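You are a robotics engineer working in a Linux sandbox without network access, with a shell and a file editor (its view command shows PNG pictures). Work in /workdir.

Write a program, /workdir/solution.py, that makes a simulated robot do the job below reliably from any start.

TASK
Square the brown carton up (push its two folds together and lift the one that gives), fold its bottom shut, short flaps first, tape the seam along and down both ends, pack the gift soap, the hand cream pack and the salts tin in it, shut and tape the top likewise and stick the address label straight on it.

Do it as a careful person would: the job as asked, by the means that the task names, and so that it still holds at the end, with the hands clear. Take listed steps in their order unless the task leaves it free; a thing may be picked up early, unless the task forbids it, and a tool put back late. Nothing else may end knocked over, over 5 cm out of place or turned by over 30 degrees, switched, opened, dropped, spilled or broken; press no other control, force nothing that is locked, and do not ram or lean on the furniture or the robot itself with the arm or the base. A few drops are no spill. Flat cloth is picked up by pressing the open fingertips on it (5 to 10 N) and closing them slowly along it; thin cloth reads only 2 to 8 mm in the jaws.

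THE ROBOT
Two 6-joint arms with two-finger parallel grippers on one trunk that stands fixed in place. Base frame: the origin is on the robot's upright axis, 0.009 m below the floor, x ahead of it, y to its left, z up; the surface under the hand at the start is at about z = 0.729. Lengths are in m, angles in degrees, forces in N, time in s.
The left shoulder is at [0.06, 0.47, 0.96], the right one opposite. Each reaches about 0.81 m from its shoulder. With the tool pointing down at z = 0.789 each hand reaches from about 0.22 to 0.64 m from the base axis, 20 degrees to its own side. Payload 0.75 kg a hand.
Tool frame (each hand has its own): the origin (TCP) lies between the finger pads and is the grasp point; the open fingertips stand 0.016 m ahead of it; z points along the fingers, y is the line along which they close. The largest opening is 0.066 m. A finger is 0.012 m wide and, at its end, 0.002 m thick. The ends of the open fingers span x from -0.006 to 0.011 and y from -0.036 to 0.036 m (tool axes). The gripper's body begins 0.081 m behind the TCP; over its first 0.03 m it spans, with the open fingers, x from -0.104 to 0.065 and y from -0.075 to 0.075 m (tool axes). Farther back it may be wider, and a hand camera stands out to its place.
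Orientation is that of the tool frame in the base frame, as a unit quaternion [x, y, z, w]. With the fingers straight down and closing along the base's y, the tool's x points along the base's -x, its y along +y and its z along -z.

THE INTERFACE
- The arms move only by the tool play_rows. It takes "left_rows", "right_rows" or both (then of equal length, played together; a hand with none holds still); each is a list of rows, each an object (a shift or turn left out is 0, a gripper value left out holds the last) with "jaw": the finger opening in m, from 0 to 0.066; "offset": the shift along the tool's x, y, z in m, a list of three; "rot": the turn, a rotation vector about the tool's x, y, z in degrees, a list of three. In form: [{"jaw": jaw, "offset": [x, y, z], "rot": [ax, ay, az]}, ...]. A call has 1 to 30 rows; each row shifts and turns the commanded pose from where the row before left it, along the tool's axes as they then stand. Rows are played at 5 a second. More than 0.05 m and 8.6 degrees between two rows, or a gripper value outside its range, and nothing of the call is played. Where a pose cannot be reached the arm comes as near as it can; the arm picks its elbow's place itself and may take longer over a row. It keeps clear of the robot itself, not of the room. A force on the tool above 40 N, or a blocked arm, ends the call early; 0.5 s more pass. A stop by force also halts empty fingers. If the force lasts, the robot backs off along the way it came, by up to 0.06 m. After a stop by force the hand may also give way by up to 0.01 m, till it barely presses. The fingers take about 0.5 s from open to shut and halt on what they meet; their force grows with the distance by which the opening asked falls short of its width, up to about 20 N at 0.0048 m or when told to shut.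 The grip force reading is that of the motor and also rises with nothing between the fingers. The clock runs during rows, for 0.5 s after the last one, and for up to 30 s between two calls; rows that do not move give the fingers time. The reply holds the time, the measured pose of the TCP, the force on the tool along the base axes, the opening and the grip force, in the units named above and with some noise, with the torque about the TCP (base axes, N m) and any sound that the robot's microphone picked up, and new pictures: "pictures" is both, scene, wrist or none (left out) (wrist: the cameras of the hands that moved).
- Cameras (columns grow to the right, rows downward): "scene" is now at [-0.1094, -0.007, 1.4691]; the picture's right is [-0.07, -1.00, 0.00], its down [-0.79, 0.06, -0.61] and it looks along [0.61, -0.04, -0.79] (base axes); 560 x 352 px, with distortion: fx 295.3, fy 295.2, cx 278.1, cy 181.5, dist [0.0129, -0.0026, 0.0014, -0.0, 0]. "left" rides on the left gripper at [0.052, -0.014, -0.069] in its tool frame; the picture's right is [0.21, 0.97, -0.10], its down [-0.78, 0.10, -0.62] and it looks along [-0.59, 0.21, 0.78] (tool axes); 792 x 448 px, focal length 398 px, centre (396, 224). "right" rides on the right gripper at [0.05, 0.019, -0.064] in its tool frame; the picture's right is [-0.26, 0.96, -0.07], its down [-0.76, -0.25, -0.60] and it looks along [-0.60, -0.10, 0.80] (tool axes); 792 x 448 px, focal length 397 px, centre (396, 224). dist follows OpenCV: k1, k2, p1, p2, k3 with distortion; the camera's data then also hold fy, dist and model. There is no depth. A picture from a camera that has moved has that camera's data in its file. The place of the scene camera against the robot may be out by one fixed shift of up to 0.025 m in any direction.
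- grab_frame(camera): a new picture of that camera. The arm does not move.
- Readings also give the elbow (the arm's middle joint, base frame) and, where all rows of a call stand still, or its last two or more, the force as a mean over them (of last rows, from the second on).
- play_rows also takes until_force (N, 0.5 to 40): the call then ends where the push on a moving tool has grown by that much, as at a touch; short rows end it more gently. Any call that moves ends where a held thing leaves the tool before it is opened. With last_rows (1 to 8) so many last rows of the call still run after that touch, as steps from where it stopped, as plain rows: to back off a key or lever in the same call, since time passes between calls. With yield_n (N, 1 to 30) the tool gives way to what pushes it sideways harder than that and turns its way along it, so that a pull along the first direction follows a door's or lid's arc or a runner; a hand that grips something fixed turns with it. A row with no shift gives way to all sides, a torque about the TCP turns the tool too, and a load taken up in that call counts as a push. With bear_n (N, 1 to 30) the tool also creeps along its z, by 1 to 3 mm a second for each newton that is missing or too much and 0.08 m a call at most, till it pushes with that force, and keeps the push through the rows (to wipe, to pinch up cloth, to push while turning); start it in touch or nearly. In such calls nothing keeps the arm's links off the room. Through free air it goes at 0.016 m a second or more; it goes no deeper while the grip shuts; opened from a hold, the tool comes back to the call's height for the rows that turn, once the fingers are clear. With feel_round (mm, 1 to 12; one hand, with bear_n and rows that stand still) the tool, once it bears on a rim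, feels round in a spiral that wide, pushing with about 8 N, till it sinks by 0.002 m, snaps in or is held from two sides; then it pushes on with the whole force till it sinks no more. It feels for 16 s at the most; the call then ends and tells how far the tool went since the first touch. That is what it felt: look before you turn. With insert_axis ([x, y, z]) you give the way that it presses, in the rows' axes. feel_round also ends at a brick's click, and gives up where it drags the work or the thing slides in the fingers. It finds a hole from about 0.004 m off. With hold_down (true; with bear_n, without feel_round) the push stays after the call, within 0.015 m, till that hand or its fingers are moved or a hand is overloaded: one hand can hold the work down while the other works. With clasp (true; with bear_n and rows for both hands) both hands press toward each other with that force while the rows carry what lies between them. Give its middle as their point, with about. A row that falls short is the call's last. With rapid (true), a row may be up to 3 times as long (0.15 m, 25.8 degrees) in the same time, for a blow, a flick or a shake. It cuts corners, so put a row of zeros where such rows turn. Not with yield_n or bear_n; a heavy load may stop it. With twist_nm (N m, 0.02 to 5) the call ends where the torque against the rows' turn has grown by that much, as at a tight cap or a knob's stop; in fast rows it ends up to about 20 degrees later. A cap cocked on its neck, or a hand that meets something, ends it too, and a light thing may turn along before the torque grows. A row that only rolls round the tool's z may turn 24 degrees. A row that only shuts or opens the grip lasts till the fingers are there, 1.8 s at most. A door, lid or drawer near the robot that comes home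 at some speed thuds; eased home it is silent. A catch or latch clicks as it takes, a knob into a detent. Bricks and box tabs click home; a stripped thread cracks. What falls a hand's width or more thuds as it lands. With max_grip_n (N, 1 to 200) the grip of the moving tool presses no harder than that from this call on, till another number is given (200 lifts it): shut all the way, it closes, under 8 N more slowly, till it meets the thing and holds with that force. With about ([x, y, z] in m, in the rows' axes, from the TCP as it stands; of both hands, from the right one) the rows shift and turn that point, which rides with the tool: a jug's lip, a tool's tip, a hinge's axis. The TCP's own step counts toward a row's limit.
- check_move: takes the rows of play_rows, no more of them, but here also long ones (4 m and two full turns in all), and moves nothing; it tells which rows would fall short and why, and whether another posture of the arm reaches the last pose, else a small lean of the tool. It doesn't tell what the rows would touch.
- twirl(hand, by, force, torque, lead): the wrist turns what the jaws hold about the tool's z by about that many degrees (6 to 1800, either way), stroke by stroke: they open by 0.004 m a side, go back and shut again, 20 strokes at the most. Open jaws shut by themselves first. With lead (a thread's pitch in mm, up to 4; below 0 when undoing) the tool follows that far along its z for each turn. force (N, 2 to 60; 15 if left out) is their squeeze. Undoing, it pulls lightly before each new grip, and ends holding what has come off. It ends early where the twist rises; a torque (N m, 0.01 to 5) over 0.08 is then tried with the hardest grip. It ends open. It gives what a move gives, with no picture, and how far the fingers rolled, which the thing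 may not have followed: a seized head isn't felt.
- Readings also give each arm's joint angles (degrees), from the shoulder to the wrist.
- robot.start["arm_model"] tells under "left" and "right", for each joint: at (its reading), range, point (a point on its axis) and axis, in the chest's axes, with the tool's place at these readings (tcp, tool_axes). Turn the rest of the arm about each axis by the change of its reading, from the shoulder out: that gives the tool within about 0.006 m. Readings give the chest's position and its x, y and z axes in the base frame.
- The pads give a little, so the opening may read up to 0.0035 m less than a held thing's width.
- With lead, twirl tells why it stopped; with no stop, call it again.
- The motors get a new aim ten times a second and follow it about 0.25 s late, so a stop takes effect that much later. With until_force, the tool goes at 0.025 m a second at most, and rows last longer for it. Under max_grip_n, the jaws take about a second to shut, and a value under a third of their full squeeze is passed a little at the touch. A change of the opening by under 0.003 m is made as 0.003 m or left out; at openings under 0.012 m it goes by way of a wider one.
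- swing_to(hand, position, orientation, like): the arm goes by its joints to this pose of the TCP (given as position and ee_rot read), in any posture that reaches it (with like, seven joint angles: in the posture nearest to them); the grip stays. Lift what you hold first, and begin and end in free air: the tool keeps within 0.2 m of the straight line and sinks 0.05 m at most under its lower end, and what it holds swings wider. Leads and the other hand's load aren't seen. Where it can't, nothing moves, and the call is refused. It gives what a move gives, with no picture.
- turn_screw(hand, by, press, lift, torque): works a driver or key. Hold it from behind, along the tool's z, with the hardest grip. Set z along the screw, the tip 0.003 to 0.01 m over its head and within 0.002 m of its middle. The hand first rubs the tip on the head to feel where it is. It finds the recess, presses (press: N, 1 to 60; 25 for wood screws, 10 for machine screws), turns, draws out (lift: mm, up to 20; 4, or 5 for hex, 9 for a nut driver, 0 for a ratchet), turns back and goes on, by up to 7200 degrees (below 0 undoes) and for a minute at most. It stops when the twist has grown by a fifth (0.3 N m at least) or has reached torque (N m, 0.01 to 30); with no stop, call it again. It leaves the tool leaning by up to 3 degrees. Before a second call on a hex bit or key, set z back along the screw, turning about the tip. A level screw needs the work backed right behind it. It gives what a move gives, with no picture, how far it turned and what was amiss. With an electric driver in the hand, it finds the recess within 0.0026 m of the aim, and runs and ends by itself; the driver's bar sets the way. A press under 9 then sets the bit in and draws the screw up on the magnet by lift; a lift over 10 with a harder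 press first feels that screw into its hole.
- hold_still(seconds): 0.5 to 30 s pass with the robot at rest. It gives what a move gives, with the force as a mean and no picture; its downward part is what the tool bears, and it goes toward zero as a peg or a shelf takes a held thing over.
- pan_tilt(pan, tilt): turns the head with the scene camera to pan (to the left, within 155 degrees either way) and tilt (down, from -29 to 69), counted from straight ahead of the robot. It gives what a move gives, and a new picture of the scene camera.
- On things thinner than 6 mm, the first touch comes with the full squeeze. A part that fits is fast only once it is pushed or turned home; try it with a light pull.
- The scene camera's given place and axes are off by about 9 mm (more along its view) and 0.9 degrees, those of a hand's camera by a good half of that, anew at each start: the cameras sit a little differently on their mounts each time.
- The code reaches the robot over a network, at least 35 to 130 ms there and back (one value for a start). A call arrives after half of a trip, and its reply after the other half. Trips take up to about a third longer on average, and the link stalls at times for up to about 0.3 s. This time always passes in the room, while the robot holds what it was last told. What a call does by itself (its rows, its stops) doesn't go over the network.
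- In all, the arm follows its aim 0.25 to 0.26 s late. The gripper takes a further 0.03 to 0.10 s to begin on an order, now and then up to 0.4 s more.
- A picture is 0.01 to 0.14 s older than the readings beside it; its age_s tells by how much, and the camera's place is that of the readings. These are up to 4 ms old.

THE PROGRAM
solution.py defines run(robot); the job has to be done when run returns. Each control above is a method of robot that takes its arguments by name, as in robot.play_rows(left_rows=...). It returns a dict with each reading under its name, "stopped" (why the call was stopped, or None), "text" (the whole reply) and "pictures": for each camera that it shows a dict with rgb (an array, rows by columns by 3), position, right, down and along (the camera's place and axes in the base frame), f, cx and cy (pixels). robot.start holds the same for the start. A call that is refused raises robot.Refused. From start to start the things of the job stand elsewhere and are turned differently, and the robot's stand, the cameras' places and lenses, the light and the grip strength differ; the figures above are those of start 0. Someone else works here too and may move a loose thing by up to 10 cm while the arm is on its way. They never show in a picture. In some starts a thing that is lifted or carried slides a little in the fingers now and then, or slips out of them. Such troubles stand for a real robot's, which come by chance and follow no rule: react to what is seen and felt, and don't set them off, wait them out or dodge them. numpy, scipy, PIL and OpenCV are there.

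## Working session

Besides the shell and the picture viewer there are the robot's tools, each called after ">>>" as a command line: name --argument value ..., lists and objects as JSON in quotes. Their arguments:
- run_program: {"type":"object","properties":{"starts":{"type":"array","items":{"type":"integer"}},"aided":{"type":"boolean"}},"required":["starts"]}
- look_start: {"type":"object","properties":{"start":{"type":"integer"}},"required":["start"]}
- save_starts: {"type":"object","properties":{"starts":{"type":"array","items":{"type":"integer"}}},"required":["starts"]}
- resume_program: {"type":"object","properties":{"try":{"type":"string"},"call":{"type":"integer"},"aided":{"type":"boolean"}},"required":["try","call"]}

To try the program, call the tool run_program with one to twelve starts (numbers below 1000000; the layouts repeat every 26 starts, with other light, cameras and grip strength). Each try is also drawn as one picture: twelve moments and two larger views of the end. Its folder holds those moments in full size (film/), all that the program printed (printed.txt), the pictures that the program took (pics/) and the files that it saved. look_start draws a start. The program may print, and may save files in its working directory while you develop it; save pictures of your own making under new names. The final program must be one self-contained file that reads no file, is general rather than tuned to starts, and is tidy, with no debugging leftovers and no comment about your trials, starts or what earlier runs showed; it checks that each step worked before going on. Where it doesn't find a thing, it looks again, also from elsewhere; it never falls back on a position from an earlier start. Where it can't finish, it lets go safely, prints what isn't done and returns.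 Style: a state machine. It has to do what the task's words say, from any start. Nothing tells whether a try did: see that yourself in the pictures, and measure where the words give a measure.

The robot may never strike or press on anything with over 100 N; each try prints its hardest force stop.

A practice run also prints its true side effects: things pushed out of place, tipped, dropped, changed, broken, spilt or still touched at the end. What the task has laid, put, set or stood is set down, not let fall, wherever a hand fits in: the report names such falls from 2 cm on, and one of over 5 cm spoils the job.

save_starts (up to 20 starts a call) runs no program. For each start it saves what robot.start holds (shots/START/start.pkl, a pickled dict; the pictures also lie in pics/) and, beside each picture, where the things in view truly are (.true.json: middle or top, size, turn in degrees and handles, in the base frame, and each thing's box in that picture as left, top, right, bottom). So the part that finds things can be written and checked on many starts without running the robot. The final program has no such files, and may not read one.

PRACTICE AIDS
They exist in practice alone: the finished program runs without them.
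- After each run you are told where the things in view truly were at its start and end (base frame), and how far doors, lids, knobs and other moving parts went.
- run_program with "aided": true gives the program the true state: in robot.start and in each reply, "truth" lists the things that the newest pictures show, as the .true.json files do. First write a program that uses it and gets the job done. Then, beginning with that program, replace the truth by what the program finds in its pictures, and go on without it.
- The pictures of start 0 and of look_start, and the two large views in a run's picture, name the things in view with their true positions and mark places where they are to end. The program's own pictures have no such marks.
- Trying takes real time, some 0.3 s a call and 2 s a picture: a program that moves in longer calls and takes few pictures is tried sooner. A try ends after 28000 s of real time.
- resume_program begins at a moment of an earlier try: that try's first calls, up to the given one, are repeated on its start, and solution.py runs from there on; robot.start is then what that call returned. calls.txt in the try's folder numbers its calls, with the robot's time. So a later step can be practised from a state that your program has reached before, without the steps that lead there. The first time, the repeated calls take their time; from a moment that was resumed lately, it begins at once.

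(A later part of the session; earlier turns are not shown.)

View /workdir/tmp/a.png

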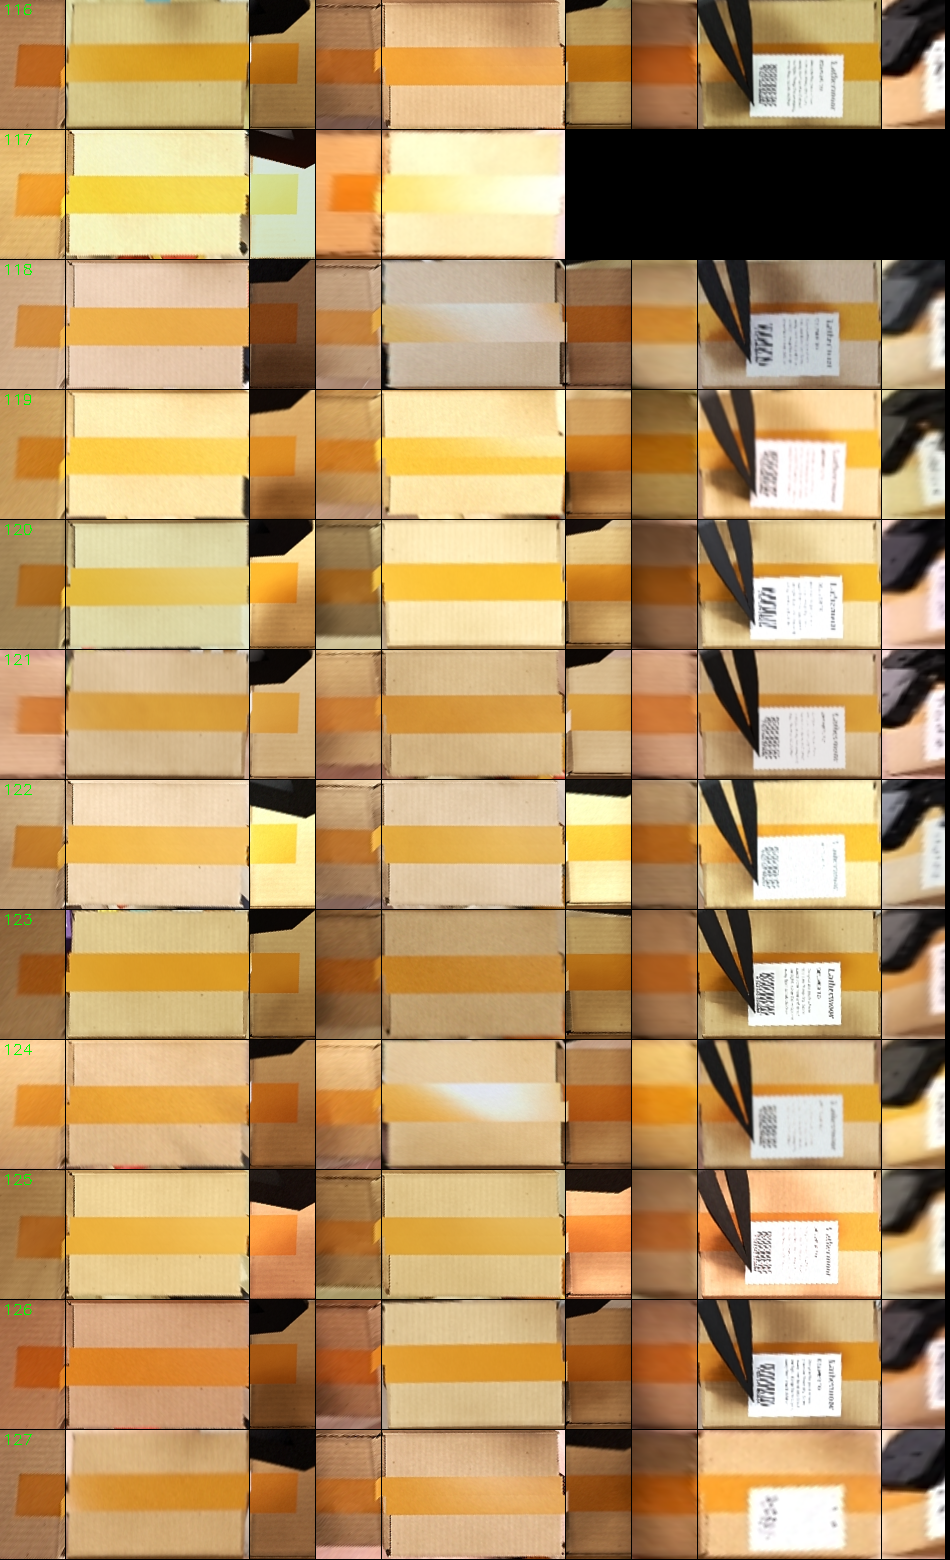

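View /workdir/tmp/b.png

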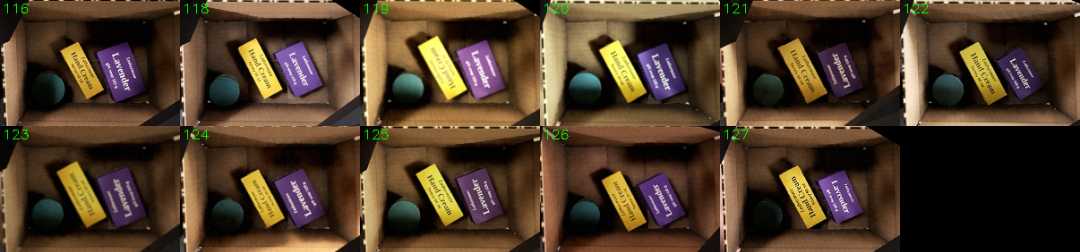

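```bash
cd /workdir && cat src/60_job.py | sed -n 1,480p
```

```text
# ---------------------------------------------------------------- the job

BEST_REACHED = vec(0.39, -0.02, 0)
PIVOT_POSTURE = vec(50, 0, 140, 0, -30, 0)
GOODS_GRIP = 8.0
DESCENT = -0.012 * EZ
SHORT_FLAP_YAW, TAPING_YAW = -60.0, -22.0
WALL_GRASP = pose((0, -SHORT / 2 - CARD / 2, 0.047), tool_axes(-EZ, EY))
GUN_GRASP, GUN_WAY_OUT = pose((-0.036, -0.018, -0.006), tool_axes(lean(EX, 40), -EY)), vec(0.033, 0, -0.058)
LABEL_PINCH, LABEL_PLACE = vec(-0.047, -0.02, 0), vec(0.01, -0.03, 0)
LEVEL_POSTURE = vec(0, 20, 130, -30, -75, 90)
GUN_WEIGHT, GUN_HOVER, GUN_BESIDE, TAPE_END = 3.5, 0.23 * EZ, (0, -0.2, 0.06), 0.041
OUTER, INNER = 1, -1
# The fingertip's way over a flap: how far inward of its hinge and above it, and how hard it pushes.
FOLDING_PATH = ((-0.002, 0.058, 2), (0.014, 0.056, 5), (0.028, 0.05, 5.5), (0.04, 0.038, 5), (0.046, 0.02, 4), (0.054, 0.002, 4))
# For each of the goods: where the hand lets it go in the carton, which way the fingers slant and how much.
BERTHS = {TIN: (-0.064, -0.036, -129, 35), SOAP: (0.049, -0.016, -61, 25), CREAM: (-0.012, -0.016, -61, 25)}
STEPS = ("squaring the carton up", "shutting and taping its bottom", "packing the goods", "shutting and taping the top",
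         "sticking the label on", "putting the tape gun back")
MOST_TROUBLES, MOST_VISITS = 16, 24
AFTER_TROUBLE = {"tape": "take_gun", "take_good": "check_goods", "put_good": "check_goods", "lay_label": "press_label",
                 **dict.fromkeys(("square_up", "stand_up", "fold_short_flaps", "fold_long_flaps", "hold_shut", "turn_over"), "review")}


def rest_pose(hand):
    return pose((0.3, 0.55 * SIDE[hand], 1.05), tool_axes(-EZ, EY))


def fingertip(hand, which):
    """The tip of an open hand's finger that is farther from (OUTER) or nearer to (INNER) the other hand."""
    return TIP + which * SIDE[hand] * OPEN / 2 * EY


def facing(hand, inward, slant):
    return tool_axes(lean(inward, slant), -SIDE[hand] * inward)


def out_of_tube(grasp):
    """The way back from a pinch of the lying tube's upper wall; the hand tips up to clear the trunk."""
    return [grasp @ pose(-back * EZ, turn(EX, -tilt)) for tilt, back in ((8, -0.002), (19, 0.025), (27, 0.06), (30, 0.11))]


def at_flap(hand, hinge, inward, up, along=0.0, slant=28.0):
    """The inner fingertip at a place in the frame of a flap's hinge, with the hand leaning away from the carton."""
    T = hinge @ placed(vec(inward, along, up), facing(hand, EX, slant), fingertip(hand, INNER))
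    return within_reach(hand, T, fingertip(hand, INNER))


def on_top(top, x, y, z, way, slant):
    """Both fingertips over a place on the carton's top, the fingers slanting the given way."""
    return top @ placed(vec(x, y, z), tool_axes(lean(level(way), slant), level(way + 90)), TIP + 0.006 * EX)


class Job:
    """The state machine: each state is a method that does one step, checks it and names the next state."""

    def __init__(self, robot):
        self.arms = Arms(robot)
        self.eyes = Eyes(self.arms)
        self.table, self.fold_height = 0.725, 0.0035
        self.carton = self.tray = self.board = self.gun = self.gun_home = self.label_way = None
        self.gun_in_hand, self.roller_miss = inverse(GUN_GRASP), np.zeros(3)
        self.maybe = []  # how else the carton may stand, while it is being moved
        self.flaps_held = False
        self.goods, self.packed, self.taken_from = {}, [], None
        self.visits, self.troubles, self.steps_done = collections.Counter(), 0, 0
        self.misses = collections.Counter()  # how often in a row each state has not found a thing
        self.state = "calibrate"

    def work(self):
        while self.state and self.troubles < MOST_TROUBLES and self.visits[self.state] < MOST_VISITS:
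            enter(self)  #D
            state = self.state
            self.visits[state] += 1
            try:
                self.state = getattr(self, state)()
                self.misses[state] = 0
            except (Trouble, ValueError, cv2.error) as trouble:
                print(f"{state}: {trouble}")
                DEV.trouble()  #D
                self.troubles += 1
                self.misses[state] += isinstance(trouble, Unseen)
                self.state = self.recover()
        if self.state:
            self.give_up()

    def has_gun(self):
        return self.arms["right"].holds(0.015)

    def has_good(self):
        return self.arms["left"].holds(0.022)

    # ------------------------------------------------------------ trouble

    def recover(self):
        """Takes the hands off the work, except one that keeps the flaps down, and names the state to go on with."""
        arms, state = self.arms, self.state
        arms.wait(1.5)
        gun, good = self.has_gun(), self.has_good()
        for hand, keep in (("right", gun or state == "bring_label"), ("left", good))[:1 if self.flaps_held else 2]:
            with contextlib.suppress(Trouble):
                if not keep:
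                    arms.grip(hand, min(OPEN, arms[hand].opening + 0.015), rows=2, max_grip_n=200)
                T = arms[hand].aim
                rise = max(0.05, self.table + (0.36 if keep and state == "tape" else 0.23) - T[2, 3])
                arms.move({hand: [within_reach(hand, shifted(T, up * EZ)) for up in np.linspace(0.02, rise, 5)]}, speed=0.08, push={hand: NO_PUSH})
            with contextlib.suppress(Trouble):
                arms.swing(hand, shifted(arms[hand].aim, 0.01 * EZ), arms[hand].aim_joints)
        return "return_gun" if gun else "put_good" if good else AFTER_TROUBLE.get(state, state)

    def review(self):
        """Sees how the carton has come to rest."""
        self.stand_back()
        carton = self.see_carton("left", "right")
        if not carton.upright:
            return "stand_up" if carton.angle > 78 else "square_up" if carton.angle > 12 else "make_room"
        if carton.flaps[LOWER, LEFT] > 45 and self.next_good():
            return "take_good"
        carton = self.see_carton("left", "right", flaps=(LEFT, RIGHT, FAR, NEAR))
        if carton.shut:
            carton.flaps[UPPER] = 90
            return "check_tape"
        return "fold_long_flaps" if carton.flaps[UPPER, [FAR, NEAR]].min() > 68 else "fold_short_flaps"

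    def give_up(self):
        """Sets down what the hands hold, takes them off the work and says what is left."""
        with contextlib.suppress(Trouble):
            if self.has_gun():
                self.return_gun()
            if self.has_good():
                self.arms.glide({"left": within_reach("left", shifted(self.taken_from, 0.09 * EZ))})
                self.arms.move({"left": self.taken_from}, speed=0.04)
        self.state, self.flaps_held = None, False
        self.recover()
        print("Not done:", ", ".join(STEPS[self.steps_done:]))

    # ------------------------------------------------------------ looking

    def look(self, *cameras):
        return [self.eyes.look(camera) for camera in cameras]

    def look_down(self, spots):
        """Brings the hands' cameras over places on the table, from elsewhere after each miss."""
        aside = (0.06, 0.13, 0.0)[self.misses[self.state] % 3]
        goals = {hand: self.watching(hand, vec(*spot[:2], self.table), 0.0, aside, 0.4) for hand, spot in spots.items()}
        self.arms.glide(goals, jaws=dict.fromkeys(goals, OPEN))

    def see_carton(self, *hands, flaps=()):
        """Seeks the carton where it is expected, then ever more widely, and measures the named upper flaps."""
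        views = self.look(*hands, "scene")
        likely = [carton.resting_on(self.table) for carton in [self.carton] + self.maybe]
        for reach, yaws, enough in ((0, [0], 0.58), (0.11, (-12, 0, 12), 0.49), (0.11, range(-60, 61, 12), 0.45)):
            fits = [find_carton(views, like, around(like.place, reach, yaws)) for like in likely]
            carton, support = max(fits, key=lambda fit: fit[1])
            if support >= enough:
                break
        else:
            raise Unseen("the carton is not as it should be")
        for side in flaps:
            carton.flaps[UPPER, side] = find_fold(views, carton, side)
        self.carton, self.maybe = carton, []
        DEV.carton(support)  #D
        return carton

    def confirm_carton(self):
        """A last look before the hands touch it."""
        before = self.carton
        if np.linalg.norm(self.see_carton("left", "right").middle - before.middle) > 0.008:
            raise Trouble("the carton has been moved")
        self.carton = before

    def see_good(self, views, name):
        """Seeks one of the goods beside the carton: on its usual face, else on the others."""
        good, best = None, 0.0
        for k, size in enumerate(usual_sizes(name)):
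            if best < 0.7:
                found, support = find_good(views, name, size, vec(0.45, 0.36, self.table + 0.004), (0.54, 0.64), k > 0)
                if support > best + 0.05:
                    good, best = found, support
        if best < 0.35:
            raise Unseen(f"the {name} is not to be seen")
        self.goods[name] = good
        DEV.found(name, good.place, best, good.size)  #D

    def see_gun(self):
        views = self.look("right", "scene")
        fit = locate(views, gun_shape, [] if self.gun is None else [self.gun], (0.006, 0.006, 0.001, 2))
        if fit[2] < 0.7:
            fit = max(fit, find_gun(views, self.table), key=lambda found: found[2])
        if fit[2] < 0.55:
            raise Unseen("the tape gun is not to be seen")
        self.gun = fit[0]
        DEV.found("red tape gun", fit[0], fit[2])  #D

    def see_held_gun(self):
        views = self.look("right", "scene")
        for view in views:
            view.hidden[:] = 0
        held, support = find_held_gun(views, self.arms["right"].pose, self.gun_in_hand)
        DEV.keep["held"] = held, support  #D
        if support < 0.47:
            raise Trouble("the tape gun is not in the hand as it should be")
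        return held

    def see_board(self):
        views, spread = self.look("right", "scene"), (0.012, 0.012, 0.001, 3)
        place, _, support = locate(views, board_shape, [self.board.place], spread)
        if support < 0.65:
            place, _, support = locate(views, board_shape, around(self.board.place, 0.11, (-10, 0, 10), 0.035), spread)
        if support < 0.45:
            raise Unseen("the tape board is not to be seen")
        self.board.place = place
        DEV.found("tape board", place, support)  #D

    # ------------------------------------------------------------ moves that several states use

    def watching(self, hand, target, origin=0.25, distance=0.35, height=0.38):
        """A pose beside and above a point, from which the hand's camera sees it beyond the gap between the fingers."""
        toward = unit((target - vec(origin, 0.47 * SIDE[hand], 0)) * (1, 1, 0))
        camera = self.eyes.on_tool[hand][:3, 3]
        for farther, roll in itertools.product((0, 0.05, 0.1, -0.05, -0.1), sorted(range(-90, 91, 15), key=abs)):
            p = vec(*(target - (distance + farther) * toward)[:2], self.table + height)
            axes = tool_axes(target - p, np.cross(EZ, toward)) @ tool_axes(TIP - 0.028 * EX - camera, EY).T
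            T = placed(p, turn(target - p, roll) @ axes, camera)
            if postures(hand, T, 25):
                return T
        return rest_pose(hand)

    def stand_back(self, *hands):
        """Brings the hands to where their cameras see the carton, from another side after each miss."""
        origin = (0.25, 0.45, 0.6)[self.misses[self.state] % 3]
        goals = {hand: self.watching(hand, self.carton.middle, origin) for hand in hands or SIDE}
        self.arms.glide(goals, pace=6.0, jaws=dict.fromkeys(goals, OPEN))

    def work_place(self, best=BEST_REACHED, elbow_room=0.233):
        """Where the standing carton, and the hands beside it, have room between the tray and the tape board."""
        outline = np.mgrid[-1:1:9j, -1:1:9j, 0:0:1j].reshape(3, -1).T * (LONG / 2, SHORT / 2, 0)
        outline = np.vstack([outline @ turn(EZ, -yaw) for yaw in (SHORT_FLAP_YAW, TAPING_YAW)])
        across = level(TAPING_YAW + 90)

        def merit(p):
            room = min(self.board.gap(p + outline) - 0.005, self.tray.gap(p + outline) - 0.005, self.tray.gap(p + 0.17 * across) - 0.01,
                       np.linalg.norm((p - 0.185 * across - apply(self.gun, ROLL))[:2]) - ROLL_RADIUS - 0.02,
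                       *[good.gap(p + elbow_room * across) - 0.025 for name, good in self.goods.items() if name not in self.packed])
            return min(room, 0.02) - 0.2 * np.linalg.norm(p - best)

        return max((best + vec(x, y, 0) for x in np.linspace(-0.02, 0.02, 5) for y in np.linspace(-0.03, 0.08, 23)), key=merit)

    def calibrate(self):
        """Photographs the table from many postures to calibrate arms and cameras, and finds the flat carton."""
        for hand in SIDE:
            self.arms.swing(hand, rest_pose(hand))
        self.arms.call("pan_tilt", pan=0, tilt=50)
        scene, views = self.eyes.look("scene"), []
        for hand in SIDE:
            for q in SURVEY_POSTURES + vec(3, 0, 0, 0, 0, 8) * (self.visits["calibrate"] - 1):
                self.arms.swing(hand, forward(hand, q), like=q)
                self.arms.wait(0.5)
                views.append(self.eyes.look(hand))
            self.arms.swing(hand, rest_pose(hand))
        points = self.eyes.calibrate(views, scene, self.table)
        ahead = np.argsort(np.linalg.norm(points - (0.43, 0, self.table), axis=1))[:400]
        self.table = np.median(points[ahead, 2]) - 0.011
        carton = find_flat_carton([scene] + views[::3], self.table)[0]
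        carton, support = find_carton(views, carton, [carton.place])
        if support < 0.5:
            raise Unseen("the flat carton is not to be seen")
        DEV.log("table", fmt(self.table - carton.middle[2] + 0.0065, 1, 1e3), "%.2f" % support)  #D
        self.carton, self.table = carton, carton.middle[2] - 0.0065
        DEV.gauge()  #D
        return "survey"

    def survey(self):
        """Finds the goods, their tray, the tape gun and its board."""
        self.look_down({"left": (0.42, 0.38), "right": (0.43, -0.34)})
        views = self.look("left", "scene")
        for name in BERTHS:
            self.see_good(views, name)
        amid = np.median([good.middle for good in self.goods.values()], 0)
        place, size, support = find_tray(views, vec(*amid[:2], self.table + 0.006))
        if support < 0.6:
            raise Unseen("the tray is not to be seen")
        self.tray = Block(place, (*(size + 0.007), TRAY_SIZE[2]))
        DEV.found("order tray", place, support)  #D
        self.see_gun()
        self.board = Block(self.gun @ inverse(GUN_ON_BOARD), BOARD_SIZE)
        self.see_board()
        return "make_room"

    # ------------------------------------------------------------ squaring the carton up

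    def make_room(self):
        """Slides the flat carton till it lies straight and near, and a finger fits beside each fold."""
        arms = self.arms
        self.stand_back()
        carton = self.see_carton("left", "right")
        yaw = heading(carton.place[:, 0])
        straight = turn(EZ, np.clip(yaw, 88, 91) - yaw)
        along, half = straight @ carton.place[:3, 0], straight @ (carton.corners()[0] - carton.middle)
        edge = np.outer(np.linspace(-1, 1, 11), (TALL / 2 + FLAP) * np.cross(along, EZ))

        def merit(middle):
            left, right = middle + half, middle - half
            room = min(self.tray.gap(left) - 0.02, self.tray.gap(left + edge), self.board.gap(right) - 0.008, self.board.gap(right + edge) + 0.005,
                       np.linalg.norm((right - 0.015 * along - apply(self.gun, ROLL))[:2]) - ROLL_RADIUS - 0.03,
                       *[good.gap(left + 0.02 * along) - 0.028 for good in self.goods.values()])
            stretch = max(0.0, abs(middle[0] - 0.43) - 0.01)
            return min(room, 0.009) - 0.08 * np.linalg.norm(middle - carton.middle) - 0.4 * stretch

        goal = max((carton.middle + vec(x, y, 0) for x in np.linspace(-0.1, 0.1, 21) for y in np.linspace(-0.06, 0.06, 25)), key=merit)
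        DEV.log("shift", fmt(goal - carton.middle, 0, 1e3), "%.0f" % yaw)  #D
        lies_well = merit(goal) < merit(carton.middle) + 0.004 and 85 < yaw < 96
        if lies_well or self.visits["make_room"] > 3 + 3 * self.visits["square_up"]:
            return "square_up"
        tips = {hand: vec(*carton.middle[:2], self.table + 0.011) + SIDE[hand] * 0.115 * level(yaw) for hand in SIDE}
        down = {hand: placed(tips[hand], facing(hand, -SIDE[hand] * level(yaw), 8), TIP) for hand in SIDE}
        slid = {hand: placed(goal, straight, carton.middle) @ down[hand] for hand in SIDE}
        arms.glide({hand: within_reach(hand, shifted(down[hand], 0.08 * EZ)) for hand in SIDE}, jaws=dict.fromkeys(SIDE, 0.0))
        arms.move({hand: within_reach(hand, down[hand], reach=0.59) for hand in SIDE}, speed=0.06)
        arms.press(dict.fromkeys(SIDE, -4 * EZ))
        arms.move(slid, speed=0.02, turning=8, point=TIP, push={hand: 1.5 * unit((slid[hand] - down[hand])[:3, 3] + 1e-6) - 4 * EZ for hand in SIDE})
        DEV.st("slid"); DEV.state("")  #D
        arms.press(dict.fromkeys(SIDE, -3 * EZ))
        arms.move({hand: within_reach(hand, shifted(slid[hand], 0.08 * EZ)) for hand in SIDE}, push=dict.fromkeys(SIDE, NO_PUSH))
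        carton.place = placed(goal, straight, carton.middle) @ carton.place
        return "make_room"

    def square_up(self):
        """Pushes the two folds together, lifts the right one and bends the creases past square so that they stay."""
        arms = self.arms
        self.stand_back()
        carton = self.see_carton("left", "right")
        corner, along, start = carton.corners()[0], level(heading(carton.place[:, 0])), max(2.0, carton.angle)
        travel, effort = np.clip(corner[1] - LONG / 2 + 0.2, 0.07, 0.14), min(1.4, 0.8 + 0.2 * self.visits["square_up"])
        slide = lambda angle: travel * (max(0.0, cos(angle)) - cos(start)) * along
        left_fold = lambda angle: vec(*corner[:2], self.table) + slide(angle)

        def left(angle, out=0.0, up=0.0025):
            roll, slant = np.interp(angle, (8, 17), (0, 90)), np.interp(angle, (40, 90), (0, 43))
            at_fold = facing("left", -along, np.interp(angle, (17, 40), (16, 2)))
            axes = turn(np.cross(EZ, along), slant) @ turn(EZ, roll) @ at_fold
            p = left_fold(angle) + out * along + (up + 0.035 * sin(slant) ** 2) * EZ
            return placed(p, axes, fingertip("left", OUTER) + 0.013 * EX)

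        def right(angle, out=0.0, up=self.fold_height):
            slant, tip = np.interp(angle, (60, 95, 100), (14, 5, -8)), fingertip("right", OUTER)
            height = SHORT * sin(angle) + up + OPEN * max(0.0, sin(-slant))
            p = left_fold(angle) - (LONG + SHORT * cos(angle) + out) * along + height * EZ
            return within_reach("right", placed(p, facing("right", along, slant), tip), tip, 0.59)

        def span():
            return math.dist(*[apply(arms[hand].pose, fingertip(hand, OUTER)) for hand in SIDE])

        def bend(angle, force, **options):
            self.maybe = [carton.sheared(rest, corner + slide(angle)) for rest in (2, 12, 25, 40, 60, 85)]
            push = {"left": -force * along, "right": force * along - np.interp(angle, (60, 95, 100), (0, 3, 6)) * EZ}
            arms.move({"left": left(angle), "right": right(angle)}, push=push, point=fingertip("left", OUTER), **options)
            DEV.st("a%d" % angle); DEV.lines[-1] += " span %.0f" % (1e3 * span())  #D

        arms.glide({"left": left(start, 0.006, 0.08), "right": right(start, 0.006, 0.09)})
        arms.move({"left": left(start, 0.006, 0.035), "right": right(start, 0.006, 0.035)})
        self.confirm_carton()
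        arms.move({"left": left(start, 0.006), "right": right(start, 0.006)}, speed=0.05)
        arms.settle(dict.fromkeys(SIDE, DESCENT), 0.002)
        arms.move({"left": left(start, 0.001), "right": right(start, 0.001)}, speed=0.01)
        arms.settle({hand: -0.007 * SIDE[hand] * along for hand in SIDE}, vec(0.003, 0.002, 0.0006))
        bend(start, 8 if start < 30 else 3, least=8)
        for angle, force in ((8, 16), (17, 15), (26, 13), (36, 10), (46, 7.5), (60, 5), (75, 3), (95, 2), (100, 1.5)):
            if angle > start:
                bend(angle, force * effort, speed=0.04, least=10 if angle < 10 else 1)
                excess = span() - np.linalg.norm(LONG * EX + SHORT * level(angle)) - 0.008
                if abs(excess) > 0.018:
                    bend(start, 8 if excess > 0 else 0, speed=0.04)
                    self.fold_height += math.copysign(0.001, excess)
                    raise Trouble("the carton does not open between the fingers")
        arms.press({"left": NO_PUSH, "right": along - 6 * EZ})
        arms.move({"left": [left(100, 0.02, 0.06), left(70, 0.16, 0.2)]})
        DEV.st("alone")  #D
        arms.move({"right": [right(angle) for angle in (108, 117, 126, 135)]}, speed=0.04)
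        DEV.st("over"); DEV.state("", ["right"])  #D
        arms.wait(12)
        arms.move({"right": [right(120, 0, 0.01), right(105, 0, 0.025), right(95, 0, 0.1)]}, speed=0.05, push={"right": NO_PUSH})
        self.carton = carton.sheared(92, corner + slide(92) - 0.012 * along)
        return "review"

    def stand_up(self):
        """Pinches the upper wall and stands the open tube on its end."""
        arms, carton, self.steps_done = self.arms, self.carton, 1
        roof = pose(carton.corners()[1:3].mean(0), carton.place[:3, :3])
        grasp = roof @ pose((0, CARD / 2, -0.047), tool_axes(EZ, -EY))
        lying = grasp @ inverse(WALL_GRASP)
        standing = pose(self.work_place() + (self.table + FLAP + TALL / 2 + 0.001) * EZ, turn(EZ, SHORT_FLAP_YAW))
        arc = [shifted(between(lying, standing, t), (0.05 - 0.03 * t + 0.05 * sin(180 * t)) * EZ) for t in np.linspace(0, 1, 9)]
        way_in, way_up = out_of_tube(grasp)[::-1], [within_reach("right", K @ WALL_GRASP, reach=0.59) for K in arc]
        arms.glide({"right": shifted(way_in[0], 0.08 * EZ)}, jaws={"right": 0.05})
        self.confirm_carton()
        self.maybe = [Carton(standing, 92)]
        try:
            arms.move({"right": way_in}, speed=0.06)
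            arms.play({"right": [grasp] * 5}, jaws={"right": 0.0})
            DEV.st("pinch"); DEV.state("", ["right"])  #D
            if not arms["right"].holds(0.0005):
                raise Trouble("the fingers have missed the wall")
            arms.move({"right": way_up}, speed=0.08, turning=30, push={"right": EZ})
        except Trouble:
            # In the air the tube would hang on the opened fingers, so it is laid back first.
            if arms["right"].holds(0.0005):
                reached = np.argmin([np.linalg.norm(T - arms["right"].aim) for T in way_up])
                arms.move({"right": [*way_up[reached::-1], grasp]}, speed=0.05, turning=30, push={"right": NO_PUSH})
            arms.grip("right", 0.05, rows=2)
            arms.move({"right": out_of_tube(arms["right"].aim)}, speed=0.06)
            raise
        arms.move({"right": standing @ WALL_GRASP}, speed=0.03, push={"right": NO_PUSH})
        self.carton = self.maybe.pop()
        self.leave_wall()
        return "fold_short_flaps"

    def leave_wall(self):
        self.arms.grip("right", 0.04, rows=2)
        self.arms.move({"right": within_reach("right", shifted(self.arms["right"].aim, 0.13 * EZ))}, speed=0.08, jaws={"right": OPEN})

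    def set_carton(self, yaw):
        """Looks at the open carton, and moves it by its right wall if it stands awry."""
        arms = self.arms
        for _ in range(3):
            self.stand_back()
            carton = self.see_carton("left", "right")
            goal = pose(self.work_place() + carton.middle[2] * EZ, turn(EZ, yaw))
            if np.linalg.norm(goal[:3, 3] - carton.middle) < 0.02 and abs(wrap(heading(carton.place[:, 0]) - yaw)) < 6:
                return carton
            grasp = shifted(carton.place @ WALL_GRASP, SHORT / 2 * cos(carton.angle) * carton.place[:3, 0])
            arms.glide({"right": within_reach("right", shifted(grasp, 0.13 * EZ))})
            arms.move({"right": grasp}, speed=0.07)
            arms.grip("right", 0.0, rows=2)
            end, self.maybe = goal @ inverse(carton.place) @ grasp, [Carton(goal, carton.angle, carton.flaps)]
            arms.move({"right": [shifted(grasp, 0.004 * EZ), shifted(end, 0.004 * EZ), end]}, speed=0.05, turning=20)
            self.carton, self.maybe = self.maybe[0], [carton]
            self.leave_wall()
        raise Trouble("the carton does not stay where it is put")

    # ------------------------------------------------------------ folding an end shut

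    def fold(self, hand, hinge, along):
        """Pushes a flap over while the other hand backs the carton up."""
        other, inward = OTHER[hand], hinge[:3, 0]
        for r, up, force in FOLDING_PATH:
            ahead, down = force * unit((up, r))
            self.arms.move({hand: at_flap(hand, hinge, r, up, along), other: self.arms[other].aim}, speed=0.03,
                           push={hand: ahead * inward - down * EZ, other: self.arms[other].push[2] * EZ - ahead * inward})
        DEV.st("folded"); DEV.state("")  #D

    def fold_short_flaps(self):
        """Folds both short flaps in, and on past level for a while, so that they spring back to about level."""
        arms = self.arms
        carton = self.set_carton(SHORT_FLAP_YAW)
        near, far = carton.hinge(NEAR), carton.hinge(FAR)
        left, right = lambda *place: at_flap("left", near, *place), lambda *place: at_flap("right", far, *place)
        arms.glide({"left": left(-0.025, 0.1), "right": right(-0.025, 0.1)})
        self.confirm_carton()
        arms.move({"left": left(-0.015, 0.058), "right": [right(-0.02, 0.05), right(-0.014, -0.012), right(-0.006, -0.012)]}, speed=0.06)
        self.fold("left", near, 0.0)
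        arms.move({"right": [right(-0.02, -0.005), right(-0.015, 0.058)]}, speed=0.08)
        self.fold("right", far, 0.0)
        deep = (0.05, -0.02), (0.045, -0.035), (0.04, -0.046), (0.033, -0.055)
        arms.move({"left": [left(*place) for place in deep[:2 if self.packed else 4]],
                   "right": [right(*place) for place in deep[:3 if self.packed else 4]]}, speed=0.04)
        DEV.st("over")  #D
        arms.wait(14)
        out = (0.05, -0.02), (0.04, 0.05), (0.02, 0.14)
        arms.move({"left": [left(*place) for place in out], "right": [right(*place) for place in out]}, speed=0.08, push=dict.fromkeys(SIDE, NO_PUSH))
        carton.flaps[UPPER, [FAR, NEAR]] = 85
        self.stand_back()
        folds = self.see_carton("left", "right", flaps=(FAR, NEAR)).flaps[UPPER, [FAR, NEAR]]
        return "fold_long_flaps" if folds.min() > 68 else "fold_short_flaps"

    def fold_long_flaps(self):
        """Folds the left long flap in, then the right one.

        For the first, the right hand straddles the second: it backs the wall and keeps the near short flap down."""
        arms = self.arms
```

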